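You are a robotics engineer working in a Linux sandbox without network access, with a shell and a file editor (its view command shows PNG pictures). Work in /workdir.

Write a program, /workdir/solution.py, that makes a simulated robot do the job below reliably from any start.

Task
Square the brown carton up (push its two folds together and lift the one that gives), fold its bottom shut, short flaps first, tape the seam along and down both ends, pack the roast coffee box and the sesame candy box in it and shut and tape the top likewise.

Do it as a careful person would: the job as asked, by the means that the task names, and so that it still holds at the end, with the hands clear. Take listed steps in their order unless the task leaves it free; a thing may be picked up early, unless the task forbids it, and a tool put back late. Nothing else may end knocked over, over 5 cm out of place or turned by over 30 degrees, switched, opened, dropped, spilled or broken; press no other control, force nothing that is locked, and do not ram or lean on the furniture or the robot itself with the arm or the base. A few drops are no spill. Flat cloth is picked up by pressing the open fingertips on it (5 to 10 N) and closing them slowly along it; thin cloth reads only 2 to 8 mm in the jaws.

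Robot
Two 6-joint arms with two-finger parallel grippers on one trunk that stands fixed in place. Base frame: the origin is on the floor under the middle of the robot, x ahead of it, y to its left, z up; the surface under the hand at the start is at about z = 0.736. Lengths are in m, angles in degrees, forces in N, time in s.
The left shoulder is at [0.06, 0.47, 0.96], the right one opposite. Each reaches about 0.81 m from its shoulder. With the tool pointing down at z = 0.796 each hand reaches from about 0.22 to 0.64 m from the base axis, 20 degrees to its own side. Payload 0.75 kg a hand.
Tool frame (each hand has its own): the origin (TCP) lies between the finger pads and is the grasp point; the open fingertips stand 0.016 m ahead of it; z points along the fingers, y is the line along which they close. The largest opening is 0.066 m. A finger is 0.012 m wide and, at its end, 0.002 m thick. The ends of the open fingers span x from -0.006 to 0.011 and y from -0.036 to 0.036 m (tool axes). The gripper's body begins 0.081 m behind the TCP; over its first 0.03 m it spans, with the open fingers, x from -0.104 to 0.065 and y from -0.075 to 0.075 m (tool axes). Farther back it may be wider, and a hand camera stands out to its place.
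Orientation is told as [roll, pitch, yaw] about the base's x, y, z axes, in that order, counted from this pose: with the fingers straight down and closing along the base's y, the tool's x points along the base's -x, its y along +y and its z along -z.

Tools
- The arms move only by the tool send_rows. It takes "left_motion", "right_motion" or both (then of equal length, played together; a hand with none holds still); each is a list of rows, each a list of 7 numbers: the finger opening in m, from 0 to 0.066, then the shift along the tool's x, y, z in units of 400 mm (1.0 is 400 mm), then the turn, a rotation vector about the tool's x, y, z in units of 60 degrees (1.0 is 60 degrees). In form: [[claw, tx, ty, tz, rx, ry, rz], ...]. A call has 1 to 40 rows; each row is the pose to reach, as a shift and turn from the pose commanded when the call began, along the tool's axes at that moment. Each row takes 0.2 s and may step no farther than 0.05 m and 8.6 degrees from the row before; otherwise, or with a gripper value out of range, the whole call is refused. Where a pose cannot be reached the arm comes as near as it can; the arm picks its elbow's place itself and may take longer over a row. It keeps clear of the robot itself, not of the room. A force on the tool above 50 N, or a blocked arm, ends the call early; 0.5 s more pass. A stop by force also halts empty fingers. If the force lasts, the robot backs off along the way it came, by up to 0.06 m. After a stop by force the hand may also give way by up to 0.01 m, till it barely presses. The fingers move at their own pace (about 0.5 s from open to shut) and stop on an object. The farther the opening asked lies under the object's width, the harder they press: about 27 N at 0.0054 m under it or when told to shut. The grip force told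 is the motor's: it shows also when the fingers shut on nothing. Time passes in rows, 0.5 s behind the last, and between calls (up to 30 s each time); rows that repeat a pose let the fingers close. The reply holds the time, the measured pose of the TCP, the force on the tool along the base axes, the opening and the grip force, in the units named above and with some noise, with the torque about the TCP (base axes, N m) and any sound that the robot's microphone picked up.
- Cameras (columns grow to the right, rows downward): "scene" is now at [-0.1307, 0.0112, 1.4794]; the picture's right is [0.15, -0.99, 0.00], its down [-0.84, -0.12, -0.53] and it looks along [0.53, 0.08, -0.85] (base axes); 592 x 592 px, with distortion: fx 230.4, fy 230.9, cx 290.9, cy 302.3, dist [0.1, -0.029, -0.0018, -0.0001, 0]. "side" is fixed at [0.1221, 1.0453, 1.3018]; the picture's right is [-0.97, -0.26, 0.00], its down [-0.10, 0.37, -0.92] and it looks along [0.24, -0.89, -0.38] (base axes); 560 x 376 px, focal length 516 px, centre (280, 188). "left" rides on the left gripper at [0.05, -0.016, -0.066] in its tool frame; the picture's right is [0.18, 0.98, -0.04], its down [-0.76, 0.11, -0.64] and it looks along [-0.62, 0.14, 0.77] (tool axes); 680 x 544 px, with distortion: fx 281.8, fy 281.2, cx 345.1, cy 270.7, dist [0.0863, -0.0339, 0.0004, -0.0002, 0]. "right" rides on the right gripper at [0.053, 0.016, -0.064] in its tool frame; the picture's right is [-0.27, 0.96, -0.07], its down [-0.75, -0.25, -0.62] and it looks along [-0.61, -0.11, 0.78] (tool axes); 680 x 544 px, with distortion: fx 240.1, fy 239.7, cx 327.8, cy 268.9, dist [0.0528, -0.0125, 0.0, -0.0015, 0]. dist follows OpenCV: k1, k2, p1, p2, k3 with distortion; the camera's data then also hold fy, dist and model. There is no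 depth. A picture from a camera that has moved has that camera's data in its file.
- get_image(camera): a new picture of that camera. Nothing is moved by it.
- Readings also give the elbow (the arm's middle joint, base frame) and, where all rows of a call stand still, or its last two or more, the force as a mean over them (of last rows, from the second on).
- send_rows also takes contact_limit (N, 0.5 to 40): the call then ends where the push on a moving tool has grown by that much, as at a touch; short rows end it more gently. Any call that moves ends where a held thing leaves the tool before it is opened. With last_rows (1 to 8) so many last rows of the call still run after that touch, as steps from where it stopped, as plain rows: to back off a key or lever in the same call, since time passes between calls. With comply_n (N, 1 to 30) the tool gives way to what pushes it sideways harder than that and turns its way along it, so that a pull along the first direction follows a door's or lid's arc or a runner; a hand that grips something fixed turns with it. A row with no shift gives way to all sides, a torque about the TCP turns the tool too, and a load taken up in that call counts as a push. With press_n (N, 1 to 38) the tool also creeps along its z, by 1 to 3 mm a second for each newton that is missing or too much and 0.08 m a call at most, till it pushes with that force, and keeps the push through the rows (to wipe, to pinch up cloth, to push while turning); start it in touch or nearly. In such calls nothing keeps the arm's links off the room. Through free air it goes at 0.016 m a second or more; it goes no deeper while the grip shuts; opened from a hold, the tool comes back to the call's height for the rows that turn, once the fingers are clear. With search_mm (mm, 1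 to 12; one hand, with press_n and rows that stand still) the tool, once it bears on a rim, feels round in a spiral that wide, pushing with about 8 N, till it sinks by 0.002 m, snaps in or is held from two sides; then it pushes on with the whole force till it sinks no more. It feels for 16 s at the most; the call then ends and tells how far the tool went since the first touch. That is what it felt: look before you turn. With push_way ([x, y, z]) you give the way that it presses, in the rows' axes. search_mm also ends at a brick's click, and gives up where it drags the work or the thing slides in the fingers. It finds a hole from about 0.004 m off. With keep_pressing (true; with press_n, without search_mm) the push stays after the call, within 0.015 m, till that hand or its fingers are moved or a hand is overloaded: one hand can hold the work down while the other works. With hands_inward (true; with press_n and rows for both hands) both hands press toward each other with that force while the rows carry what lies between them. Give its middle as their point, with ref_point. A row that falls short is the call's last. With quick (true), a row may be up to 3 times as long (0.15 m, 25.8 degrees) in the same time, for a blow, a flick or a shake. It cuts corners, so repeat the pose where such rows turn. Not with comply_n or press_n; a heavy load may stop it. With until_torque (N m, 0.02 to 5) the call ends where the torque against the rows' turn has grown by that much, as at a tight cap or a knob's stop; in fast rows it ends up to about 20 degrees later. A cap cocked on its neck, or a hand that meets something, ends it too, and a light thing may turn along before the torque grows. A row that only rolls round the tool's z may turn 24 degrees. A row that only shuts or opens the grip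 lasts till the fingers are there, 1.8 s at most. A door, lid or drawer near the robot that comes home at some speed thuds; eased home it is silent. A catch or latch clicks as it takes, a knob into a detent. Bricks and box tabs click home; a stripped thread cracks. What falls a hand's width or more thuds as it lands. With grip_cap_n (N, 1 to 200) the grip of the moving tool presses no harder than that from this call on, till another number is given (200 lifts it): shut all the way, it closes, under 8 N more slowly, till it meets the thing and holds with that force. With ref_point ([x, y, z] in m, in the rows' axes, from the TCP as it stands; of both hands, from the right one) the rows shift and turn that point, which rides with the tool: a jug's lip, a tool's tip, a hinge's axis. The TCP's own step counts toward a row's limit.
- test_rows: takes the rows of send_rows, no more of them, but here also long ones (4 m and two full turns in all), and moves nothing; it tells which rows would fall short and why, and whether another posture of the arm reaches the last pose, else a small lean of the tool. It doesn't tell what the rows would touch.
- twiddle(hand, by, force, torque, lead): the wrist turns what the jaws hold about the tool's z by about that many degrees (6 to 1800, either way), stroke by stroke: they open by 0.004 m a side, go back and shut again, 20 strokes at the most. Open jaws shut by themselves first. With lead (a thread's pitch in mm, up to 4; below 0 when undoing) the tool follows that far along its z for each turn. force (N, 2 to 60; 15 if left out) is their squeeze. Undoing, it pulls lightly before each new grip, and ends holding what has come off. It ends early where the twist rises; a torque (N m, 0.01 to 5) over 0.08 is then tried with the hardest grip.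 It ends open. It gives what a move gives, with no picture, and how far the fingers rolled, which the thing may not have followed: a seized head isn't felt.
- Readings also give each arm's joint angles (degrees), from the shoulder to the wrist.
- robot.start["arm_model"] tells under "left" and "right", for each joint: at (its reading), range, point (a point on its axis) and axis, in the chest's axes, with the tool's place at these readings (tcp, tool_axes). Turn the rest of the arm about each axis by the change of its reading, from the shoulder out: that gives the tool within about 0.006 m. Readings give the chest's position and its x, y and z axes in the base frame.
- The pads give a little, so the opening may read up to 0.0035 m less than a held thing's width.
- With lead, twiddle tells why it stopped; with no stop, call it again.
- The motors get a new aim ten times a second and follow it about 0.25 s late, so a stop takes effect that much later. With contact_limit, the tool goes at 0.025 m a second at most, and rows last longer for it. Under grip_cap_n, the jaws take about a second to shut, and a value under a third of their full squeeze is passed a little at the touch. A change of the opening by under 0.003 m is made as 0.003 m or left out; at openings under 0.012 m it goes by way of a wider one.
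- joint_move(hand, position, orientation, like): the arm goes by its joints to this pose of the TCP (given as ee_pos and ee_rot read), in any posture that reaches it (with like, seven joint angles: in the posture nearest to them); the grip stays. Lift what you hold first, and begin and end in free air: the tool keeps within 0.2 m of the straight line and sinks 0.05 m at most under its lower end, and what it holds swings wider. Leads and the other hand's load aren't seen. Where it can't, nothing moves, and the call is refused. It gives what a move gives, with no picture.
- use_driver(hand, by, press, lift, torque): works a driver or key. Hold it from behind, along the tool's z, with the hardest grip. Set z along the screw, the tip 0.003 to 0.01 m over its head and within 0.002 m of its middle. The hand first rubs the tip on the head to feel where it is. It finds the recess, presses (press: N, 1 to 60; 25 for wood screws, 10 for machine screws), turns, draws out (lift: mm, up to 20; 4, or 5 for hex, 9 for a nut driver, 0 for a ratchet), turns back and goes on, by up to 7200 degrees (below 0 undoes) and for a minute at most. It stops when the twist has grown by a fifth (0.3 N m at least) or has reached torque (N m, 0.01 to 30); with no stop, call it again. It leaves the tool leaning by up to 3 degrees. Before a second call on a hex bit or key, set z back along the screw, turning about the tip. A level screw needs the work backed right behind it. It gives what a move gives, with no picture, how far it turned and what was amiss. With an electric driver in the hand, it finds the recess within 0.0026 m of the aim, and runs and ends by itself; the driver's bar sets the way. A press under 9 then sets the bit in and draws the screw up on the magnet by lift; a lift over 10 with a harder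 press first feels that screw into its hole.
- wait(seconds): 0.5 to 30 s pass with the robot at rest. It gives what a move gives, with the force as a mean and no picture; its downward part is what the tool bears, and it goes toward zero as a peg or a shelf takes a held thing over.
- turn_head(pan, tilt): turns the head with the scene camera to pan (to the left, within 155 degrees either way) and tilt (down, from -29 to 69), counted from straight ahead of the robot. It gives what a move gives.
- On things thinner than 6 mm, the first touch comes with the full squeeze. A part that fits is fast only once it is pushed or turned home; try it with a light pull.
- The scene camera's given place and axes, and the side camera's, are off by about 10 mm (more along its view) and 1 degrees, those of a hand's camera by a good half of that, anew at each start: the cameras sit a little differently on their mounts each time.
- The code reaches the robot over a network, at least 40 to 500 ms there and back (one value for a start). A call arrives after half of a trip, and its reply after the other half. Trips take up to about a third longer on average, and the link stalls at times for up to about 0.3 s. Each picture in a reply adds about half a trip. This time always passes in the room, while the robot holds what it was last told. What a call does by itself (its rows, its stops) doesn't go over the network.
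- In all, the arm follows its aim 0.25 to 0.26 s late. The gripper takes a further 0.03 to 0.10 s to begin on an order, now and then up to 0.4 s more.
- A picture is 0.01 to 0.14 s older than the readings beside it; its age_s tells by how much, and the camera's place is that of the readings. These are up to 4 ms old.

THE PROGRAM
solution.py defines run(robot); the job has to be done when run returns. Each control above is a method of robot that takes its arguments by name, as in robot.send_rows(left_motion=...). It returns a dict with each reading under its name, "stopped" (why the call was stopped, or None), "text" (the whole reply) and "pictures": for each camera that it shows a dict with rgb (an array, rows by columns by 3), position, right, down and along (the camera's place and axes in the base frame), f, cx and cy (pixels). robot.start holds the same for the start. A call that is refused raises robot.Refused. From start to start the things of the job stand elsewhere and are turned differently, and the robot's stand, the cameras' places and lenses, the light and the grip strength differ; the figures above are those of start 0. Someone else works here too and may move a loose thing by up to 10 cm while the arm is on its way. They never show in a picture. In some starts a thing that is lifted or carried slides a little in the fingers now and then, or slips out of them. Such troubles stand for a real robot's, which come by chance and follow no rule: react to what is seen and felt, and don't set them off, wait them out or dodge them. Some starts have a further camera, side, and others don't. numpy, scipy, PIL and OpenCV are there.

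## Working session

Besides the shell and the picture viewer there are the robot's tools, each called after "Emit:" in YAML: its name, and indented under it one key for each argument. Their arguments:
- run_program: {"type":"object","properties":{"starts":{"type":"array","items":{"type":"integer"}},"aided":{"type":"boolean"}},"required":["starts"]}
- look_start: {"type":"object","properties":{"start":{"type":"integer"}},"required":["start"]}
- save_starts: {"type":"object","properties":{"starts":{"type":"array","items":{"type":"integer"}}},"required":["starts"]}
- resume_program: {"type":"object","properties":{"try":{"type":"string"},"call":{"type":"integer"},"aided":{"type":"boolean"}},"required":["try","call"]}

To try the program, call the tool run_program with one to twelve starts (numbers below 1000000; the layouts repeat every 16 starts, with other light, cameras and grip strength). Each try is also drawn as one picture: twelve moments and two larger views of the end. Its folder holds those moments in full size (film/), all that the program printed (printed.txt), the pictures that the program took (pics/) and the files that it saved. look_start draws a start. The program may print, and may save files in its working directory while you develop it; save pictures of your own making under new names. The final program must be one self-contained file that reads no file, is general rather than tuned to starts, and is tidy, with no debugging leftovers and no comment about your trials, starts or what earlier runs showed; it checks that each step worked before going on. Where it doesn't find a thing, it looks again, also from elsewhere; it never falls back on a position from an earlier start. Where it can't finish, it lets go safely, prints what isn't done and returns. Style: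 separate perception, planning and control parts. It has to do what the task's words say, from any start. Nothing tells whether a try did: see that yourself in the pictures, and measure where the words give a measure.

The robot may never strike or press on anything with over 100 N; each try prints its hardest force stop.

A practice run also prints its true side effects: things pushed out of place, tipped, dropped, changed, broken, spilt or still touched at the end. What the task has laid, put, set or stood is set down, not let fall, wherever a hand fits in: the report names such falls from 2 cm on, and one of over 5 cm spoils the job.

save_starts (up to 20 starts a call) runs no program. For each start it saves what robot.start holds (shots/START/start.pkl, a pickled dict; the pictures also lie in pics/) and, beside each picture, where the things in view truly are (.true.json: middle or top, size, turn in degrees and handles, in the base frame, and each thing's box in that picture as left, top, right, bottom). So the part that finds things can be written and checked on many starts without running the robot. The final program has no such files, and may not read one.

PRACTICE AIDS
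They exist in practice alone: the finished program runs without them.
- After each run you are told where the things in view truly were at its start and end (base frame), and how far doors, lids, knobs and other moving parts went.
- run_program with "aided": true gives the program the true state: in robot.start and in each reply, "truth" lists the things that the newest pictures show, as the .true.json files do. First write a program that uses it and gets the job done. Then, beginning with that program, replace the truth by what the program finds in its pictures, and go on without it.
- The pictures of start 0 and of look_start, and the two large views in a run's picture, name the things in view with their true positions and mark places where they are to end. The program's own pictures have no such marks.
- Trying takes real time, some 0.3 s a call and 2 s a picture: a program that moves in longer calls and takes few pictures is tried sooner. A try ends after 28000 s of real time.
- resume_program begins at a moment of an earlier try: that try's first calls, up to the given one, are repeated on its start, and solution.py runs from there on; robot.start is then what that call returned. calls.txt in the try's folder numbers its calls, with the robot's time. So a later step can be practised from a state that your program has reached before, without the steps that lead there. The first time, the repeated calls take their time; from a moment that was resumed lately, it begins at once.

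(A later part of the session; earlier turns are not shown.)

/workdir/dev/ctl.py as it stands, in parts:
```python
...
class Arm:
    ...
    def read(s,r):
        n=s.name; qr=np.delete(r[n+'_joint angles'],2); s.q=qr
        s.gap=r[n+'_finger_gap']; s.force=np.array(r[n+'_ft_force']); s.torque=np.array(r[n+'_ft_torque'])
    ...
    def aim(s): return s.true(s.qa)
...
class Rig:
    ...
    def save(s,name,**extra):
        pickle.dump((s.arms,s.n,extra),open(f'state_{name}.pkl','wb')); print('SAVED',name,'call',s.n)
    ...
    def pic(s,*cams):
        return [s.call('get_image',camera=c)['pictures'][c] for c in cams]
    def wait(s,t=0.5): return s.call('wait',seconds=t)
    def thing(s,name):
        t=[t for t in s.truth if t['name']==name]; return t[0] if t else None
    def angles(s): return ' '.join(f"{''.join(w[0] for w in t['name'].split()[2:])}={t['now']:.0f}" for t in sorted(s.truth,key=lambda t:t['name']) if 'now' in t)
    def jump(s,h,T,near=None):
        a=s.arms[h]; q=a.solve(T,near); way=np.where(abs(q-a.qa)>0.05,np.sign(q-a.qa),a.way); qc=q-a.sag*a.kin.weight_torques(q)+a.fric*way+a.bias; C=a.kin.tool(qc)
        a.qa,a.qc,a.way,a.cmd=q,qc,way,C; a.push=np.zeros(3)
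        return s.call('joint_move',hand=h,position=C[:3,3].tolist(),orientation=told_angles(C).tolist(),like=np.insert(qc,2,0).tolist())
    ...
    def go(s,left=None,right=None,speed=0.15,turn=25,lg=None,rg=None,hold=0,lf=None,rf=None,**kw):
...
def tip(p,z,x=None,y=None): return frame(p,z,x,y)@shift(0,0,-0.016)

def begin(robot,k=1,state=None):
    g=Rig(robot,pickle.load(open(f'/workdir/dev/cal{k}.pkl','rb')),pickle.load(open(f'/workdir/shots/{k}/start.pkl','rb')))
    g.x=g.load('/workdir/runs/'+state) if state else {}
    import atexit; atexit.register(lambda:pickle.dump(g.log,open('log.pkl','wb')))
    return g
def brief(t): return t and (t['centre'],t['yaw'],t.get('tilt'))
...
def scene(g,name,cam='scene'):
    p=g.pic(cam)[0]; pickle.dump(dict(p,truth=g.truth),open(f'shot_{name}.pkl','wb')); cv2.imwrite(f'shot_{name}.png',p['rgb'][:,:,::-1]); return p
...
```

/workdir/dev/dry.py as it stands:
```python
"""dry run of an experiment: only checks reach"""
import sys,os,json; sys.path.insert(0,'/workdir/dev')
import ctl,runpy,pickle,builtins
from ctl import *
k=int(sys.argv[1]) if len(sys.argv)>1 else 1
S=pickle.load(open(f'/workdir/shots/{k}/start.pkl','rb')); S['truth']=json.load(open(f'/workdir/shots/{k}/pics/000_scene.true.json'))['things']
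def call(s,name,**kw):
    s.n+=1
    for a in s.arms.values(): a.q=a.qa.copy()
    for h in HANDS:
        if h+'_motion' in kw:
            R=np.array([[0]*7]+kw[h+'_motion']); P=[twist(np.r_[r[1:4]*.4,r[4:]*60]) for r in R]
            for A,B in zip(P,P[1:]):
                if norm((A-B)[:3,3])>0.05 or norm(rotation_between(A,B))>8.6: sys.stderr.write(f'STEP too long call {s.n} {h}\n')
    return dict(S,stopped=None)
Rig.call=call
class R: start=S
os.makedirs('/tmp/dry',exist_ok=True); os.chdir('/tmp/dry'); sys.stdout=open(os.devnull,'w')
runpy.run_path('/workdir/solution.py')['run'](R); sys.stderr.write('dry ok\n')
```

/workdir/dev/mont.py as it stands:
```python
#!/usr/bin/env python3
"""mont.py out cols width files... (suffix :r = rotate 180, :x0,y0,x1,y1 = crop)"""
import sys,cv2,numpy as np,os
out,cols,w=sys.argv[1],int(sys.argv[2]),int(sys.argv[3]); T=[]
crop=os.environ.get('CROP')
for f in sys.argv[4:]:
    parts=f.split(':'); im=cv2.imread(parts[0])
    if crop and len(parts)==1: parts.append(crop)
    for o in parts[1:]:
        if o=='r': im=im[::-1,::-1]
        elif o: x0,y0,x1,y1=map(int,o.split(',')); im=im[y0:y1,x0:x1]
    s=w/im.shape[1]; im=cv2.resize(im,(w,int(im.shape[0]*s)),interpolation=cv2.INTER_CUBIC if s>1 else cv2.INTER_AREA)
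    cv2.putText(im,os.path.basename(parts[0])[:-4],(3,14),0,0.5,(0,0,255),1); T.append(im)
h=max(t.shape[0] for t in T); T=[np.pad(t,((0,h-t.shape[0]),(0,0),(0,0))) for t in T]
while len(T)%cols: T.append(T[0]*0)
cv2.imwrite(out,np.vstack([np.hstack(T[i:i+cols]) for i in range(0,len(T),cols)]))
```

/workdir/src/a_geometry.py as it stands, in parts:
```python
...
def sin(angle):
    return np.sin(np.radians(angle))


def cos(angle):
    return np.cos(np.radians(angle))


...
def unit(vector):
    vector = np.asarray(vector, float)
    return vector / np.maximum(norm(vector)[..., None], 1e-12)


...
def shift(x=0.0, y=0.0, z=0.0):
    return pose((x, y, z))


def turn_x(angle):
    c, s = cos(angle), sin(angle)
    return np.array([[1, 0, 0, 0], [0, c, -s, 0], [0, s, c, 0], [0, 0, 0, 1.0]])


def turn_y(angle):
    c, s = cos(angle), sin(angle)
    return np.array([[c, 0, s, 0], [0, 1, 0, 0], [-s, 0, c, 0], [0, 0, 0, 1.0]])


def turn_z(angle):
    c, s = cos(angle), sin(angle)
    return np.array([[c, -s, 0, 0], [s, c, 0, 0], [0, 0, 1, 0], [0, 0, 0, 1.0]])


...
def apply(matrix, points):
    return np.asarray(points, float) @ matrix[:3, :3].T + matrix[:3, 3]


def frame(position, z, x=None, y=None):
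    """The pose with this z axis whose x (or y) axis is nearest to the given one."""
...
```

```bash
cd /workdir && CROP=220,180,430,340 python3 dev/mont.py view/a.png 3 440 runs/020_start1/shot_{30,air,roll30,roll60,roll90,free90}.png
```

```text
(no output)
```

View /workdir/view/a.png

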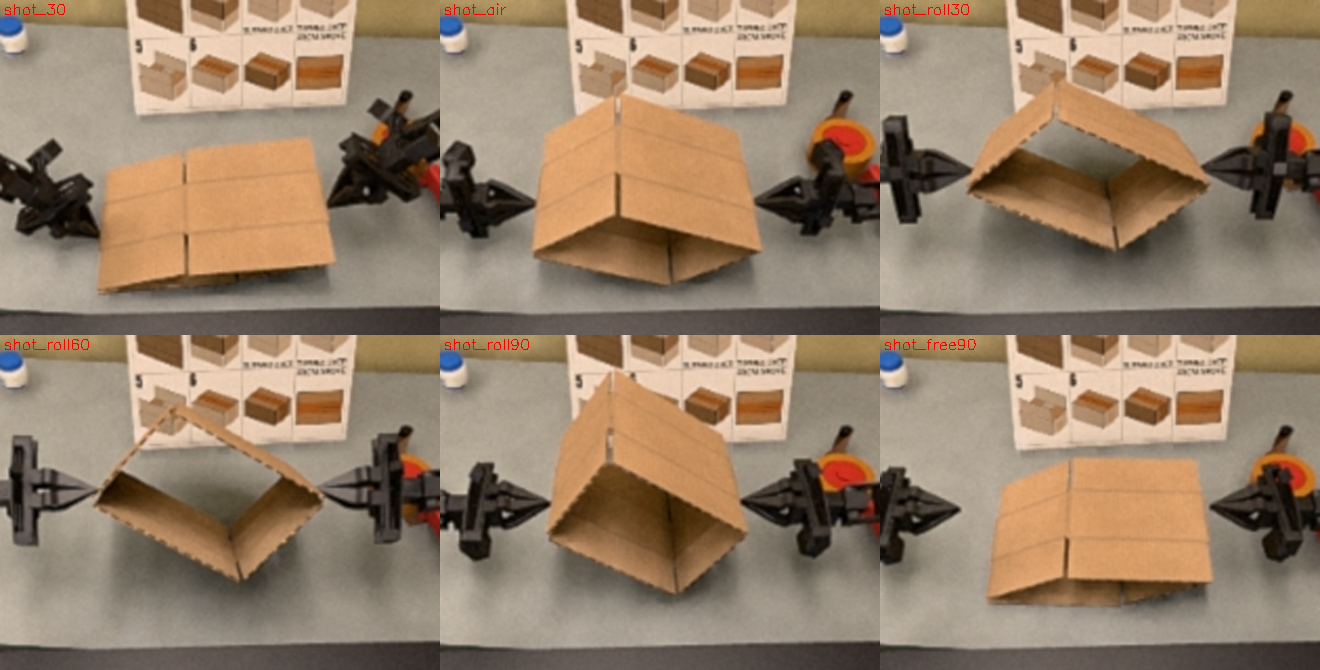

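```bash
cd /workdir
cat > solution.py <<'EOF'
import sys; sys.path.insert(0,'/workdir/dev')
from ctl import *
def run(robot):
    g=begin(robot,1,'019_start1/state_pressed.pkl'); zt=0.7427; C=g.x['C']; u=C[:3,0]
    def st(tag): scene(g,tag); print(tag,g.n,g.angles(),brief(g.thing('brown carton')),g.L.force.round(0),g.R.force.round(0),g.L.gap,g.R.gap)
    M=C@shift(-0.002,0,0.079)
    H={s:frame((s*0.112,-0.085,0.0),(0,cos(35),-sin(35)),x=-Z) for s in(-1,1)}
    g.go(left=shift(0,0,0.08)@g.L.aim,lg=0.045)
    g.jump('left',shift(0,0.1,0.03)@M@H[-1]@shift(0,0,-0.08))
    g.go([M@H[-1]@shift(0,0,-0.08),M@H[-1]],speed=0.08); g.go(lg=0,hold=2); st('lgrip')
    g.go(right=shift(0,-0.04,0.04)@g.R.aim,rf=0*Z,speed=0.06); st('roff')
    g.go(right=shift(0,-0.05,0)@g.R.aim,rg=0.045)
    g.jump('right',shift(0,-0.1,0.03)@M@H[1]@shift(0,0,-0.08))
    g.go(right=[M@H[1]@shift(0,0,-0.08),M@H[1]],speed=0.08); g.go(rg=0,hold=2); st('rgrip')
    def both(W,psi=0,d=0,**k): g.go(*[[shift(0,0,d)@w@shift(s*0.11)@turn_y(-psi)@shift(-s*0.11)@H[s] for w in W] for s in(-1,1)],**k)
    both([shift(0,0,0.09)@M@turn_x(-a) for a in(15,45,70,90)],speed=0.08); st('turned')
    w=shift(0,0,0.048)@M@turn_x(-90); both([w],speed=0.04); st('down')
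    g.save('stand',C=C,M=w,H=H)
    for psi in(20,40,60):
        both([shift(0,0,0.005)@w],psi); st(f'over{psi}')
        both([w],psi-45); st('back'); g.go(lg=0.05,rg=0.05,hold=8); st(f'free{psi}'); g.go(lg=0,rg=0,hold=2)
EOF
python3 dev/dry.py 2>&1 | tail -3
```

```text
    if q is None: raise Failure(f'{s.name} cannot reach {T[:3,3]} z={T[:3,2]}')
                  ^^^^^^^^^^^^^^^^^^^^^^^^^^^^^^^^^^^^^^^^^^^^^^^^^^^^^^^^^^^^^
a_geometry.Failure: right cannot reach [ 0.375 -0.079  0.997] z=[-0.573  0.01  -0.819]
```

```bash
cd /workdir && python3 - <<'EOF'
s=open('solution.py').read()
s=s.replace("w@shift(s*0.11)@turn_y(-psi)","w@turn_y(psi)@shift(s*0.11)@turn_y(-psi)").replace("both([w],psi-45)","both([shift(0,0,0.005)@w],psi/2); both([w],0)").replace("both([shift(0,0,0.005)@w],psi); st","both([shift(0,0,0.005)@w],psi/2); both([shift(0,0,0.005)@w],psi); st").replace("(20,40,60)","(0,20,40,60)").replace("st('back'); ","")
open('solution.py','w').write(s)
EOF
python3 dev/dry.py 2>&1 | tail -3
```

```text
    if q is None: raise Failure(f'{s.name} cannot reach {T[:3,3]} z={T[:3,2]}')
                  ^^^^^^^^^^^^^^^^^^^^^^^^^^^^^^^^^^^^^^^^^^^^^^^^^^^^^^^^^^^^^
a_geometry.Failure: right cannot reach [ 0.375 -0.079  0.997] z=[-0.573  0.01  -0.819]
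```

```bash
cd /workdir && python3 - <<'EOF'
s=open('solution.py').read()
s=s.replace("[shift(0,0,0.09)@M@turn_x(-a) for","[shift(-0.03*a/90,-0.033,0.08)@M@turn_x(-a) for").replace("w=shift(0,0,0.048)","w=shift(-0.03,-0.033,0.048)").replace("cos(35),-sin(35)","cos(28),-sin(28)").replace("(s*0.112,-0.085,0.0)","(s*0.112,-0.085,0.02)").replace("w@turn_y(psi)@shift","w@turn_y(psi/2)@shift")
open('solution.py','w').write(s)
EOF
python3 dev/dry.py 2>&1 | tail -3
```

```text
dry ok
```

Emit:
resume_program:
  try: "runs/019_start1"
  call: 35
  aided: true

```text
start 1: the program ran to its end; ended at 120 s after 48 calls; force stops 0; side effects: gift carton left bottom is still touched; gift carton right bottom is still touched; picture: runs/021_start1/film.png
truly, at the start (base frame, m): brown carton middle [0.355, -0.009, 0.745], turned -109.0 degrees; roast coffee box middle [0.574, 0.076, 0.774], turned 138.0 degrees; brown carton inside top [0.313, 0.005, 0.821], turned -109.0 degrees; sesame candy box middle [0.395, 0.201, 0.764], turned 95.0 degrees; brown carton back wall middle [0.307, -0.152, 0.754], turned to 178.0 degrees (shut 90.0, open 0.0); brown carton back top flap middle [0.392, -0.18, 0.754], turned to 0.0 degrees (shut 90.0, open 0.0); brown carton back bottom flap middle [0.223, -0.123, 0.754], turned to 0.0 degrees (shut 90.0, open 0.0); brown carton front top flap middle [0.439, -0.038, 0.745], turned to 0.0 degrees (shut 90.0, open 0.0); brown carton left wall middle [0.366, 0.024, 0.751], turned to 2.0 degrees (shut 90.0, open 0.0); brown carton front bottom flap middle [0.271, 0.019, 0.745], turned to 0.0 degrees (shut 90.0, open 0.0); brown carton left top flap middle [0.447, -0.003, 0.751], turned to 0.0 degrees (shut 90.0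, open 0.0); brown carton left bottom flap middle [0.286, 0.051, 0.751], turned to 0.0 degrees (shut 90.0, open 0.0); red tape gun middle [0.488, -0.407, 0.772], turned 14.0 degrees
truly, at the end (base frame, m): brown carton middle [0.256, -0.002, 0.87], turned -67.0 degrees; roast coffee box middle [0.499, 0.419, 0.774], turned 138.0 degrees; brown carton inside top [0.327, 0.029, 0.915], turned -67.0 degrees; sesame candy box middle [0.356, 0.47, 0.764], turned 95.0 degrees; brown carton right bottom flap middle [0.376, -0.104, 0.956], turned to -1.5 degrees (shut 90.0, open 0.0); brown carton left bottom flap middle [0.29, 0.105, 0.954], turned to -3.4 degrees (shut 90.0, open 0.0); brown carton right wall middle [0.376, -0.104, 0.871], turned to 67.0 degrees (shut 90.0, open 0.0); brown carton left wall middle [0.29, 0.102, 0.869], turned to 67.0 degrees (shut 90.0, open 0.0); brown carton back bottom flap middle [0.411, 0.002, 0.959], turned to -1.4 degrees (shut 90.0, open 0.0); brown carton front bottom flap middle [0.256, -0.001, 0.959], turned to 0.0 degrees (shut 90.0, open 0.0); brown carton back wall middle [0.41, 0.0, 0.87], turned to 112.9 degrees (shut 90.0, open 0.0); brown carton right top flap middle [0.376, -0.105, 0.786], turned to 0.0 degrees (shut 90.0, open 0.0); brown carton left top flap middle [0.29, 0.101, 0.784], turned to 0.0 degrees (shut 90.0, open 0.0); brown carton back top flap middle [0.41, 0.0, 0.781], turned to -0.8 degrees (shut 90.0, open 0.0); brown carton front top flap middle [0.257, -0.002, 0.781], turned to 1.1 degrees (shut 90.0, open 0.0); red tape gun middle [0.488, -0.407, 0.772], turned 14.0 degrees
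truly, parts that move: brown carton back wall turns from 90 (shut) to 0 (open) degrees: 178 at the start, 77.9 to 178 on the way, 112.9 at the end; brown carton back top flap turns from 90 (shut) to 0 (open) degrees: 0 at the start, -0.9 to 7.8 on the way, -0.8 at the end; brown carton back bottom flap turns from 90 (shut) to 0 (open) degrees: 0 at the start, -9.8 to 0 on the way, -1.4 at the end; brown carton front top flap turns from 90 (shut) to 0 (open) degrees: 0 at the start, -0.7 to 8.6 on the way, 1.1 at the end; brown carton left wall turns from 90 (shut) to 0 (open) degrees: 2 at the start, 2 to 102.1 on the way, 67 at the end; brown carton front bottom flap turns from 90 (shut) to 0 (open) degrees: 0 at the start, 0 to 0 on the way, 0 at the end; brown carton left top flap turns from 90 (shut) to 0 (open) degrees: 0 at the start, 0 to 0 on the way, 0 at the end; brown carton left bottom flap turns from 90 (shut) to 0 (open) degrees: 0 at the start, -3.9 to 7.3 on the way, -3.4 at the end
  ! 38 {'left hand out of reach, approached as far as the arm can': "row 11 (row 11: the arm would meet the robot's body; short by 0.018 m and 0.0 degrees)"}
lgrip 40 bbf=0 btf=0 bw=90 fbf=0 lbf=2 ltf=0 lw=90 rbf=-0 rtf=-0 rw=90 ([0.378, 0.033, 0.745], -91.0, 0) [-1.  4.  3.] [-1. -3.  3.] 0.0024 0.0
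roff 42 bbf=0 btf=0 bw=97 fbf=0 lbf=1 ltf=0 lw=83 rbf=-0 rtf=-0 rw=83 ([0.377, 0.032, 0.758], -91.0, 7) [-0.  3.  2.] [ 4.  3. -2.] 0.0024 0.0
  ! 45 {'right hand out of reach, approached as far as the arm can': "row 11 (row 11: the arm would meet the robot's body; short by 0.01 m and 0.0 degrees)"}
rgrip 47 bbf=0 btf=0 bw=98 fbf=0 lbf=1 ltf=0 lw=82 rbf=1 rtf=-0 rw=82 ([0.378, 0.033, 0.759], -91.0, 7) [-1.  2.  2.] [-0. -3.  2.] 0.0024 0.0024
turned 49 bbf=0 btf=0 bw=101 fbf=0 ftf=1 lbf=0 ltf=0 lw=79 rbf=-0 rw=79 ([0.25, 0.0, 0.881], -81.0, 87) [-7.  6. -4.] [-7. -6. -4.] 0.0024 0.0024
down 51 bbf=0 btf=0 bw=101 fbf=0 ftf=9 lbf=-1 ltf=0 lw=79 rbf=0 rw=79 ([0.245, 0.0, 0.869], -81.0, 90) [ 3. -2. 20.] [ 4.  3. 18.] 0.0024 0.0024
SAVED stand call 51
over0 54 bbf=0 btf=1 bw=101 fbf=0 ftf=8 lbf=-1 ltf=0 lw=79 rbf=-0 rw=79 ([0.246, 0.0, 0.869], -81.0, 90) [-6.  6.  6.] [-2. -4.  5.] 0.0024 0.0024
free0 58 bbf=0 btf=1 bw=120 fbf=0 ftf=1 lbf=-1 ltf=0 lw=60 rbf=-0 rw=60 ([0.261, 0.015, 0.869], -70.0, 90) [-2.  1. -1.] [ 1. -1.  0.] 0.0501 0.0501
over20 62 bbf=0 btf=1 bw=99 fbf=0 ftf=-1 lbf=1 ltf=0 lw=81 rbf=1 rw=81 ([0.261, -0.011, 0.869], -76.0, 90) [-7.  6. 10.] [-2. -8.  7.] 0.0027 0.0024
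free20 66 bbf=0 btf=-0 bw=121 fbf=0 ftf=0 lbf=-1 ltf=0 lw=59 rbf=-0 rw=59 ([0.259, 0.013, 0.869], -68.0, 90) [ 1. -2.  2.] [2. 3. 2.] 0.0501 0.0504
over40 70 bbf=-3 btf=6 bw=84 fbf=0 ftf=0 lbf=6 ltf=0 lw=96 rbf=4 rw=96 ([0.268, -0.019, 0.871], -82.0, 90) [-6. 10.  6.] [ -5. -16.  -2.] 0.0033 0.0027
free40 74 bbf=-2 btf=-1 bw=119 fbf=0 ftf=1 lbf=-1 ltf=0 lw=61 rbf=-0 rw=61 ([0.253, 0.006, 0.869], -66.0, 90) [1. 1. 0.] [ 4.  4. -0.] 0.0501 0.0504
over60 78 bbf=-10 btf=8 bw=78 fbf=0 ftf=1 lbf=7 ltf=0 lw=102 rbf=11 rw=102 ([0.275, -0.018, 0.872], -87.0, 91) [-9. 18.  5.] [ -4. -23.  -2.] 0.0084 0.0045
free60 82 bbf=-1 btf=-1 bw=117 fbf=0 ftf=1 lbf=-1 ltf=0 lw=63 rbf=-1 rw=63 ([0.26, 0.004, 0.869], -65.0, 90) [ 2. -1.  1.] [6. 7. 1.] 0.0504 0.0501
```

```bash
cd /workdir
cat >> dev/ctl.py <<'EOF'
def standing(g,zt=0.7427):
    """upside-down carton from truth: frame at centre on table (x along front wall), theta, corners"""
    g.pic('scene'); t=g.thing('brown carton'); w=g.thing('brown carton left wall') or g.thing('brown carton right wall'); th=w['now']
    F=shift(*t['centre'][:2],zt)@turn_z(t['yaw'])@shift(0,0.002); e=0.15*np.array([cos(th),sin(th),0])
    return F@shift(*e/2),th,apply(F,[-0.11*X,0.11*X,0.11*X+e,-0.11*X+e])
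EOF
cat > solution.py <<'EOF'
import sys; sys.path.insert(0,'/workdir/dev')
from ctl import *
def run(robot):
    g=begin(robot,1,'021_start1/state_stand.pkl'); zt=0.7427
    def st(tag): scene(g,tag); print(tag,g.n,g.angles(),brief(g.thing('brown carton')),g.L.force.round(0),g.R.force.round(0))
    g.go(shift(0,0,0.012)@g.L.aim,shift(0,0,0.012)@g.R.aim); g.go(lg=0.03,rg=0.03,hold=2)
    g.go([shift(0,0,0.06)@g.L.aim,shift(0,0.1,0.06)@g.L.aim],[shift(0,0,0.06)@g.R.aim,shift(0,-0.1,0.06)@g.R.aim],speed=0.06); st('free')
    S,th,P=standing(g); c=S[:3,3]+0.135*Z; d=unit(P[2]-P[0])
    if th<10: c=np.array([0.35,0,0.88]); d=unit([1,-1,0]); th=60
    g.save('free')
    D=lambda th:np.sqrt(0.0709+0.066*cos(th))
    def cage(s,th,c,d,e=0): return tip(c+s*d*(D(th)/2+e+0.004/sin(th/2)-0.015/np.tan(np.radians(th/2))),-s*d-0.5*Z,x=-Z if 0 else Z)
    for h,s in(('left',-1),('right',1)): g.jump(h,shift(0,0,0.04)@cage(s,th,c,d,0.05))
    g.go(cage(-1,th,c,d,0.03),cage(1,th,c,d,0.03)); g.go(cage(-1,85,c,d),cage(1,85,c,d),speed=0.04); st('85')
    c=np.array([0.39,0,c[2]]); d=unit([0.3,-1,0]); g.go(cage(-1,90,c,d),cage(1,90,c,d),speed=0.04); st('90')
    for top in(100,110,120,135,150):
        g.go(cage(-1,top,c,d),cage(1,top,c,d),speed=0.03); st(f'top{top}')
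        if top==120: g.save('120',c=c,d=d)
        blocked=g.thing('brown carton back wall')['now']>180-top+9
        g.go(cage(-1,top-55,c,d),cage(1,top-55,c,d),speed=0.04); st(f'free{top}')
        if blocked: break
    g.wait(20); st('waited')
EOF
python3 dev/dry.py 2>&1 | tail -3
```

```text
    if q is None: raise Failure(f'{s.name} cannot reach {T[:3,3]} z={T[:3,2]}')
                  ^^^^^^^^^^^^^^^^^^^^^^^^^^^^^^^^^^^^^^^^^^^^^^^^^^^^^^^^^^^^^
a_geometry.Failure: left cannot reach [0.293 0.114 0.887] z=[ 0.485 -0.751 -0.447]
```

```bash
cd /workdir && python3 - <<'EOF'
s=open('solution.py').read()
s=s.replace("g.go(shift(0,0,0.012)@g.L.aim,shift(0,0,0.012)@g.R.aim);","Q=shift(0.35,0,0)@turn_z(-30)@shift(-0.34,0,0.012); W=[shift(0,0,0.02),shift(0,0,0.008)@Q,Q]; g.go([w@g.L.aim for w in W],[w@g.R.aim for w in W]);")
s=s.replace("d=unit([1,-1,0])","d=unit([0.25,-1,0])").replace("d=unit([0.3,-1,0])","d=unit([0.1,-1,0])")
s=s.replace("g.go([shift(0,0,0.06)@g.L.aim,shift(0,0.1,0.06)@g.L.aim],[shift(0,0,0.06)@g.R.aim,shift(0,-0.1,0.06)@g.R.aim],speed=0.06)","V=turn_y(25); g.go([shift(0,0,0.06)@g.L.aim@V,shift(0,0.1,0.06)@g.L.aim@V],[shift(0,0,0.06)@g.R.aim@V,shift(0,-0.1,0.06)@g.R.aim@V],speed=0.06)").replace("turn_y(25)","turn_y(-25)")
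open('solution.py','w').write(s)
EOF
python3 dev/dry.py 2>&1 | tail -3
```

```text
    if q is None: raise Failure(f'{s.name} cannot reach {T[:3,3]} z={T[:3,2]}')
                  ^^^^^^^^^^^^^^^^^^^^^^^^^^^^^^^^^^^^^^^^^^^^^^^^^^^^^^^^^^^^^
a_geometry.Failure: left cannot reach [0.4   0.097 0.975] z=[-0.451  0.129 -0.883]
```

```bash
cd /workdir && sed -i 's/Q=shift(0.35,0,0)/Q=shift(0.315,0.03,0)/' solution.py; python3 dev/dry.py 2>&1 | tail -1;  sed -i 's/turn_y(-25)/turn_y(25)/' solution.py; python3 dev/dry.py 2>&1 | tail -1
```

```text
a_geometry.Failure: left cannot reach [0.391 0.112 0.975] z=[-0.422  0.206 -0.883]
a_geometry.Failure: left cannot reach [0.391 0.112 0.975] z=[-0.422  0.206 -0.883]
```

```bash
cd /workdir && python3 - <<'EOF'
s=open('solution.py').read()
a=s.index("    Q=shift"); b=s.index("    S,th,P")
s=s[:a]+'''    g.go(shift(0,0,0.01)@g.L.aim,shift(0,0,0.01)@g.R.aim); g.go(lg=0.012,rg=0.012,hold=2)
    g.go(*[frame(a.aim[:3,3]-[0.015,0,0],-Z,y=a.aim[:3,1]) for a in(g.L,g.R)]); g.go(lg=0,rg=0,hold=2); st('regrip')
    Q=shift(0.37,0,0)@turn_z(-35)@shift(-0.34,0,0.0); W=[shift(0,0,0.008),shift(0,0,0.008)@Q,Q]; g.go([w@g.L.aim for w in W],[w@g.R.aim for w in W]); g.go(lg=0.03,rg=0.03,hold=2)
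    g.go([shift(0,0,0.06)@g.L.aim,shift(-0.05,0.12,0.06)@g.L.aim],[shift(0,0,0.06)@g.R.aim,shift(0,-0.1,0.06)@g.R.aim],speed=0.06); st('free')
'''+s[b:]
open('solution.py','w').write(s)
EOF
python3 dev/dry.py 2>&1 | tail -1
```

```text
dry ok
```

Emit:
resume_program:
  try: "runs/021_start1"
  call: 51
  aided: true

```text
start 1: the program ran to its end; ended at 146 s after 35 calls; force stops 0; side effects: none; picture: runs/022_start1/film.png
truly, at the start (base frame, m): brown carton middle [0.355, -0.009, 0.745], turned -109.0 degrees; roast coffee box middle [0.574, 0.076, 0.774], turned 138.0 degrees; brown carton inside top [0.313, 0.005, 0.821], turned -109.0 degrees; sesame candy box middle [0.395, 0.201, 0.764], turned 95.0 degrees; brown carton back wall middle [0.307, -0.152, 0.754], turned to 178.0 degrees (shut 90.0, open 0.0); brown carton back top flap middle [0.392, -0.18, 0.754], turned to 0.0 degrees (shut 90.0, open 0.0); brown carton back bottom flap middle [0.223, -0.123, 0.754], turned to 0.0 degrees (shut 90.0, open 0.0); brown carton front top flap middle [0.439, -0.038, 0.745], turned to 0.0 degrees (shut 90.0, open 0.0); brown carton left wall middle [0.366, 0.024, 0.751], turned to 2.0 degrees (shut 90.0, open 0.0); brown carton front bottom flap middle [0.271, 0.019, 0.745], turned to 0.0 degrees (shut 90.0, open 0.0); brown carton left top flap middle [0.447, -0.003, 0.751], turned to 0.0 degrees (shut 90.0, open 0.0); brown carton left bottom flap middle [0.286, 0.051, 0.751], turned to 0.0 degrees (shut 90.0, open 0.0); red tape gun middle [0.488, -0.407, 0.772], turned 14.0 degrees
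truly, at the end (base frame, m): brown carton middle [0.291, 0.059, 0.869], turned -164.0 degrees; roast coffee box middle [0.499, 0.419, 0.774], turned 138.0 degrees; brown carton inside top [0.312, -0.015, 0.914], turned -164.0 degrees; sesame candy box middle [0.356, 0.47, 0.764], turned 95.0 degrees; brown carton back wall middle [0.322, -0.092, 0.869], turned to 94.1 degrees (shut 90.0, open 0.0); brown carton back bottom flap middle [0.322, -0.092, 0.958], turned to 0.0 degrees (shut 90.0, open 0.0); brown carton left wall middle [0.414, 0.013, 0.869], turned to 85.9 degrees (shut 90.0, open 0.0); brown carton front bottom flap middle [0.291, 0.058, 0.958], turned to 0.3 degrees (shut 90.0, open 0.0); brown carton back top flap middle [0.322, -0.092, 0.781], turned to 0.3 degrees (shut 90.0, open 0.0); brown carton left bottom flap middle [0.415, 0.014, 0.954], turned to -1.1 degrees (shut 90.0, open 0.0); brown carton front top flap middle [0.291, 0.058, 0.781], turned to 0.9 degrees (shut 90.0, open 0.0); brown carton left top flap middle [0.414, 0.013, 0.784], turned to 0.0 degrees (shut 90.0, open 0.0); brown carton right wall middle [0.199, -0.047, 0.869], turned to 85.9 degrees (shut 90.0, open 0.0); brown carton right bottom flap middle [0.199, -0.047, 0.954], turned to 0.8 degrees (shut 90.0, open 0.0); brown carton right top flap middle [0.199, -0.047, 0.784], turned to -0.0 degrees (shut 90.0, open 0.0); red tape gun middle [0.488, -0.407, 0.772], turned 14.0 degrees
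truly, parts that move: brown carton back wall turns from 90 (shut) to 0 (open) degrees: 178 at the start, 54.2 to 178 on the way, 94.1 at the end; brown carton back top flap turns from 90 (shut) to 0 (open) degrees: 0 at the start, 0 to 0.3 on the way, 0.3 at the end; brown carton back bottom flap turns from 90 (shut) to 0 (open) degrees: 0 at the start, 0 to 0 on the way, 0 at the end; brown carton front top flap turns from 90 (shut) to 0 (open) degrees: 0 at the start, 0 to 8.6 on the way, 0.9 at the end; brown carton left wall turns from 90 (shut) to 0 (open) degrees: 2 at the start, 2 to 125.8 on the way, 85.9 at the end; brown carton front bottom flap turns from 90 (shut) to 0 (open) degrees: 0 at the start, 0 to 0.3 on the way, 0.3 at the end; brown carton left top flap turns from 90 (shut) to 0 (open) degrees: 0 at the start, 0 to 0 on the way, 0 at the end; brown carton left bottom flap turns from 90 (shut) to 0 (open) degrees: 0 at the start, -2.2 to 2 on the way, -1.1 at the end
regrip 56 bbf=0 btf=0 bw=106 fbf=0 ftf=1 lbf=-1 ltf=0 lw=74 rbf=-1 rw=74 ([0.244, 0.001, 0.869], -75.0, 90) [ 5. -7.  2.] [4. 7. 2.]
free 60 bbf=0 btf=0 bw=122 fbf=0 ftf=1 lbf=-1 ltf=0 lw=58 rbf=1 rtf=-0 rw=58 ([0.295, 0.051, 0.869], -105.0, 90) [ 5. -6.  2.] [3. 5. 2.]
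SAVED free call 61
85 66 bbf=0 btf=0 bw=93 fbf=0 ftf=1 lbf=-1 ltf=0 lw=87 rbf=1 rtf=-0 rw=87 ([0.283, 0.03, 0.869], -114.0, 90) [-4.  5.  2.] [-4. -4.  2.]
90 68 bbf=0 btf=0 bw=86 fbf=0 ftf=1 lbf=-1 ltf=0 lw=94 rbf=1 rtf=-0 rw=94 ([0.322, 0.03, 0.869], -117.0, 90) [-4.  4.  2.] [-6. -3.  2.]
top100 70 bbf=0 btf=0 bw=78 fbf=0 ftf=1 lbf=-1 ltf=0 lw=102 rbf=1 rtf=-0 rw=102 ([0.321, 0.022, 0.869], -119.0, 90) [-3.  6.  2.] [-4. -6.  1.]
free100 72 bbf=0 btf=0 bw=113 fbf=0 ftf=1 lbf=-1 ltf=0 lw=67 rbf=1 rtf=-0 rw=67 ([0.333, 0.052, 0.869], -109.0, 90) [ 4. -2. -4.] [ 5.  2. -2.]
top110 74 bbf=0 btf=0 bw=66 fbf=0 ftf=1 lbf=-1 ltf=0 lw=114 rbf=1 rw=114 ([0.318, 0.01, 0.869], -120.0, 90) [-3.  6.  2.] [-4. -7.  3.]
free110 76 bbf=0 btf=0 bw=109 fbf=0 ftf=1 lbf=-1 ltf=0 lw=71 rbf=1 rtf=-0 rw=71 ([0.33, 0.047, 0.869], -111.0, 90) [ 4. -3. -4.] [ 6.  2. -4.]
top120 78 bbf=0 btf=0 bw=54 fbf=0 ftf=1 lbf=-1 ltf=0 lw=126 rbf=1 rw=126 ([0.318, 0.002, 0.869], -126.0, 90) [-4.  6.  1.] [-4. -5.  3.]
SAVED 120 call 78
free120 80 bbf=0 btf=0 bw=100 fbf=0 ftf=1 lbf=-1 ltf=0 lw=80 rbf=1 rtf=-0 rw=80 ([0.325, 0.041, 0.869], -113.0, 90) [ 4. -2. -3.] [ 5.  2. -3.]
top135 82 bbf=0 btf=0 bw=66 fbf=0 lbf=-1 ltf=0 lw=114 rbf=1 rtf=-0 rw=114 ([0.286, 0.059, 0.869], -174.0, 90) [-6.  5.  2.] [-5. -4.  2.]
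free135 84 bbf=0 btf=0 bw=94 fbf=0 ftf=1 lbf=-1 ltf=0 lw=86 rbf=1 rtf=-0 rw=86 ([0.291, 0.059, 0.869], -164.0, 90) [ 5. -4. -4.] [ 4.  2. -3.]
waited 86 bbf=0 btf=0 bw=94 fbf=0 ftf=1 lbf=-1 ltf=0 lw=86 rbf=1 rtf=-0 rw=86 ([0.291, 0.059, 0.869], -164.0, 90) [ 5. -2. -3.] [ 5.  3. -3.]
```

```bash
cd /workdir
cat >> dev/ctl.py <<'EOF'
def flap(g,name):
    """hinge frame: x inward, z up"""
    t=g.thing('brown carton '+name+' flap'); a=unit(t['axis']); p=np.array(t['pivot']); p=p+a*((t['centre']-p)@a)
    return frame(p,Z,x=np.cross(a,Z))
def onflap(F,ang,r,out=0.006,y=0): return apply(F@turn_y(ang),(-out,y,r))
EOF
cat > solution.py <<'EOF'
import sys; sys.path.insert(0,'/workdir/dev')
from ctl import *
def run(robot):
    g=begin(robot,1,'022_start1/state_120.pkl'); zt=0.7427; c=g.x['c']; d=g.x['d']
    def st(tag): scene(g,tag); print(tag,g.n,g.angles(),brief(g.thing('brown carton')),g.L.force.round(0),g.R.force.round(0))
    D=lambda th:np.sqrt(0.0709+0.066*cos(th))
    def cage(s,th,c,d,e=0): return tip(c+s*d*(D(th)/2+e+0.004/sin(th/2)-0.015/np.tan(np.radians(th/2))),-s*d-0.5*Z,x=Z)
    g.wait(25); st('held')
    g.go(cage(-1,95,c,d),cage(1,95,c,d),speed=0.04); c=c-[0.02,0,0]; d=unit([0.5,-1,0])
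    g.go(cage(-1,95,c,d),cage(1,95,c,d),speed=0.04)
    g.go(cage(-1,60,c,d),cage(1,60,c,d),speed=0.03); st('free')
    g.go(shift(0,0.06,0.12)@g.L.aim,shift(-0.04,-0.06,0.12)@g.R.aim,lg=0,rg=0); g.save('square')
    g.pic('scene')
    for h,n in(('left','left bottom'),('right','right bottom')):
        F=flap(g,n); P=lambda a,r,t:tip(onflap(F,a,r,0.008),F[:3,0]*sin(t)-Z*cos(t),x=-F[:3,0]-X)
        g.jump(h,P(-25,0.07,35)); st('at')
        g.go(**{h:[P(a,0.05,35-a/4) for a in(0,20,40,60,75,90)]},speed=0.04); st(h+'90')
        g.go(**{h:[P(a,0.05,35-a/4) for a in(70,40)]},speed=0.04); st(h+'free')
        g.go(**{h:[P(a,0.04,max(0,35-a/3)) for a in(60,80,100,120,135)]},speed=0.04); st(h+'135')
        g.go(**{h:[P(a,0.04,max(0,35-a/3)) for a in(100,70,30)]},speed=0.04); st(h+'free')
        g.go(**{h:P(-30,0.12,30)})
    g.save('shorts')
EOF
```

```text
(no output)
```

Emit:
resume_program:
  try: "runs/022_start1"
  call: 78
  aided: true

```text
start 1: the program ran to its end; ended at 182 s after 30 calls; force stops 0; side effects: none; picture: runs/023_start1/film.png
truly, at the start (base frame, m): brown carton middle [0.355, -0.009, 0.745], turned -109.0 degrees; roast coffee box middle [0.574, 0.076, 0.774], turned 138.0 degrees; brown carton inside top [0.313, 0.005, 0.821], turned -109.0 degrees; sesame candy box middle [0.395, 0.201, 0.764], turned 95.0 degrees; brown carton back wall middle [0.307, -0.152, 0.754], turned to 178.0 degrees (shut 90.0, open 0.0); brown carton back top flap middle [0.392, -0.18, 0.754], turned to 0.0 degrees (shut 90.0, open 0.0); brown carton back bottom flap middle [0.223, -0.123, 0.754], turned to 0.0 degrees (shut 90.0, open 0.0); brown carton front top flap middle [0.439, -0.038, 0.745], turned to 0.0 degrees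 (shut 90.0, open 0.0); brown carton left wall middle [0.366, 0.024, 0.751], turned to 2.0 degrees (shut 90.0, open 0.0); brown carton front bottom flap middle [0.271, 0.019, 0.745], turned to 0.0 degrees (shut 90.0, open 0.0); brown carton left top flap middle [0.447, -0.003, 0.751], turned to 0.0 degrees (shut 90.0, open 0.0); brown carton left bottom flap middle [0.286, 0.051, 0.751], turned to 0.0 degrees (shut 90.0, open 0.0); red tape gun middle [0.488, -0.407, 0.772], turned 14.0 degrees
truly, at the end (base frame, m): brown carton middle [0.297, 0.011, 0.869], turned -90.0 degrees; roast coffee box middle [0.499, 0.419, 0.774], turned 138.0 degrees; brown carton inside top [0.374, 0.011, 0.914], turned -90.0 degrees; sesame candy box middle [0.356, 0.47, 0.764], turned 95.0 degrees; brown carton left bottom flap middle [0.374, 0.112, 0.954], turned to 0.1 degrees (shut 90.0, open 0.0); brown carton right bottom flap middle [0.372, -0.111, 0.954], turned to 0.5 degrees (shut 90.0, open 0.0); brown carton left wall middle [0.374, 0.112, 0.869], turned to 81.9 degrees (shut 90.0, open 0.0); brown carton front bottom flap middle [0.297, 0.011, 0.958], turned to 0.3 degrees (shut 90.0, open 0.0); brown carton back bottom flap middle [0.449, -0.011, 0.958], turned to 0.0 degrees (shut 90.0, open 0.0); brown carton right wall middle [0.372, -0.112, 0.869], turned to 81.9 degrees (shut 90.0, open 0.0); brown carton left top flap middle [0.374, 0.112, 0.784], turned to 0.0 degrees (shut 90.0, open 0.0); brown carton back wall middle [0.449, -0.011, 0.869], turned to 98.1 degrees (shut 90.0, open 0.0); brown carton right top flap middle [0.372, -0.112, 0.784], turned to -0.0 degrees (shut 90.0, open 0.0); brown carton front top flap middle [0.297, 0.011, 0.781], turned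 to 0.4 degrees (shut 90.0, open 0.0); brown carton back top flap middle [0.449, -0.011, 0.781], turned to 0.1 degrees (shut 90.0, open 0.0); red tape gun middle [0.488, -0.407, 0.772], turned 14.0 degrees
truly, parts that move: brown carton back wall turns from 90 (shut) to 0 (open) degrees: 178 at the start, 53.9 to 178 on the way, 98.1 at the end; brown carton back top flap turns from 90 (shut) to 0 (open) degrees: 0 at the start, 0 to 0.3 on the way, 0.1 at the end; brown carton back bottom flap turns from 90 (shut) to 0 (open) degrees: 0 at the start, 0 to 0 on the way, 0 at the end; brown carton front top flap turns from 90 (shut) to 0 (open) degrees: 0 at the start, 0 to 8.6 on the way, 0.4 at the end; brown carton left wall turns from 90 (shut) to 0 (open) degrees: 2 at the start, 2 to 126.1 on the way, 81.9 at the end; brown carton front bottom flap turns from 90 (shut) to 0 (open) degrees: 0 at the start, 0 to 0.3 on the way, 0.3 at the end; brown carton left top flap turns from 90 (shut) to 0 (open) degrees: 0 at the start, 0 to 0 on the way, 0 at the end; brown carton left bottom flap turns from 90 (shut) to 0 (open) degrees: 0 at the start, -2.2 to 1.3 on the way, 0.1 at the end
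held 80 bbf=0 btf=0 bw=54 fbf=0 ftf=1 lbf=-1 ltf=0 lw=126 rbf=1 rtf=-0 rw=126 ([0.318, 0.001, 0.869], -126.0, 90) [-4.  5.  1.] [-4. -5.  2.]
free 84 bbf=0 btf=0 bw=90 fbf=0 ftf=1 lbf=-1 ltf=0 lw=90 rbf=1 rtf=-0 rw=90 ([0.294, 0.008, 0.869], -95.0, 90) [ 2. -3. -4.] [-6. -2.  1.]
SAVED square call 85
at 88 bbf=0 btf=0 bw=90 fbf=0 ftf=1 lbf=-1 ltf=0 lw=90 rbf=1 rtf=-0 rw=90 ([0.294, 0.008, 0.869], -95.0, 90) [-5.  3. -1.] [ 6.  2. -1.]
left90 90 bbf=0 btf=0 bw=98 fbf=0 ftf=1 lbf=1 ltf=0 lw=82 rbf=1 rtf=-0 rw=82 ([0.286, -0.052, 0.869], -94.0, 90) [-6.  6. -0.] [ 6.  2. -2.]
leftfree 92 bbf=0 btf=0 bw=98 fbf=0 ftf=1 lbf=1 ltf=0 lw=82 rbf=1 rtf=-0 rw=82 ([0.286, -0.053, 0.869], -94.0, 90) [ 5. -5.  0.] [ 6.  3. -2.]
left135 94 bbf=0 btf=0 bw=98 fbf=0 ftf=0 lbf=1 ltf=0 lw=82 rbf=1 rtf=-0 rw=82 ([0.286, -0.056, 0.869], -94.0, 90) [ 4. -6.  8.] [ 6.  1. -1.]
leftfree 96 bbf=0 btf=0 bw=98 fbf=0 ftf=0 lbf=0 ltf=0 lw=82 rbf=1 rtf=-0 rw=82 ([0.285, -0.059, 0.869], -94.0, 90) [ 6. -5.  0.] [ 6.  2. -0.]
at 99 bbf=0 btf=0 bw=98 fbf=0 ftf=1 lbf=0 ltf=0 lw=82 rbf=1 rtf=-0 rw=82 ([0.284, -0.059, 0.869], -94.0, 90) [ 5. -5.  1.] [4. 2. 1.]
right90 101 bbf=0 btf=0 bw=98 fbf=0 ftf=1 lbf=0 ltf=0 lw=82 rbf=2 rtf=-0 rw=82 ([0.296, 0.005, 0.869], -91.0, 90) [ 6. -3.  0.] [-5. -5. -1.]
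rightfree 103 bbf=0 btf=0 bw=98 fbf=0 ftf=1 lbf=0 ltf=0 lw=82 rbf=2 rtf=-0 rw=82 ([0.296, 0.005, 0.869], -91.0, 90) [ 6. -3.  1.] [5. 4. 0.]
right135 105 bbf=0 btf=0 bw=98 fbf=0 ftf=0 lbf=0 ltf=0 lw=82 rbf=2 rtf=-0 rw=82 ([0.297, 0.009, 0.869], -90.0, 90) [ 5. -3.  1.] [ 3.  3. 12.]
rightfree 107 bbf=0 btf=0 bw=98 fbf=0 ftf=0 lbf=0 ltf=0 lw=82 rbf=0 rtf=-0 rw=82 ([0.297, 0.011, 0.869], -90.0, 90) [ 6. -2.  0.] [4. 4. 1.]
SAVED shorts call 108
```

```bash
cd /workdir
cat > solution.py <<'EOF'
import sys; sys.path.insert(0,'/workdir/dev')
from ctl import *
def run(robot):
    g=begin(robot,1,'023_start1/state_square.pkl'); zt=0.7427
    def st(tag): scene(g,tag); print(tag,g.n,g.angles(),brief(g.thing('brown carton')),g.L.force.round(0),g.R.force.round(0))
    S=shift(0.294,0.008,zt)@turn_z(-95)@shift(0,0.077); F={-1:S@shift(-0.11,0,0.1735),1:S@shift(0.11,0,0.1735)@turn_z(180)}
    P=lambda s,a,r,t:tip(onflap(F[s],a,r,0.006),F[s][:3,0]*sin(t)-Z*cos(t),x=-S[:3,1])
    def both(W,**k): g.go(*[[P(s,*w) for w in W] for s in(-1,1)],**k)
    g.jump('left',P(-1,-25,0.06,55)); g.jump('right',P(1,-25,0.06,55)); st('at')
    both([(a,0.05,55-a/3) for a in(0,20,40)],speed=0.04); st('40')
    both([(a,0.05,55-a/3) for a in(20,0)],speed=0.04); st('free')
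    both([(a,0.05,55-a/3) for a in(20,40,60,75,90)],speed=0.04); st('90')
    both([(a,0.05,55-a/3) for a in(60,30)],speed=0.04); st('free90'); g.wait(10); st('waited')
    both([(a,0.04,max(20,55-a/3)) for a in(60,80,100,120)],speed=0.04); st('120')
    both([(a,0.04,max(20,55-a/3)) for a in(90,60,40)],speed=0.04); st('free120')
    both([(a,0.04,max(20,55-a/3)) for a in(60,80,100,120)],speed=0.04); g.wait(20); st('120held')
    both([(a,0.04,max(20,55-a/3)) for a in(90,60,40)],speed=0.04); st('freeheld'); g.wait(20); st('waited2')
    both([(-20,0.12,40)]); g.save('shorts',S=S)
EOF
python3 dev/dry.py 2>&1 | tail -1
```

```text
dry ok
```

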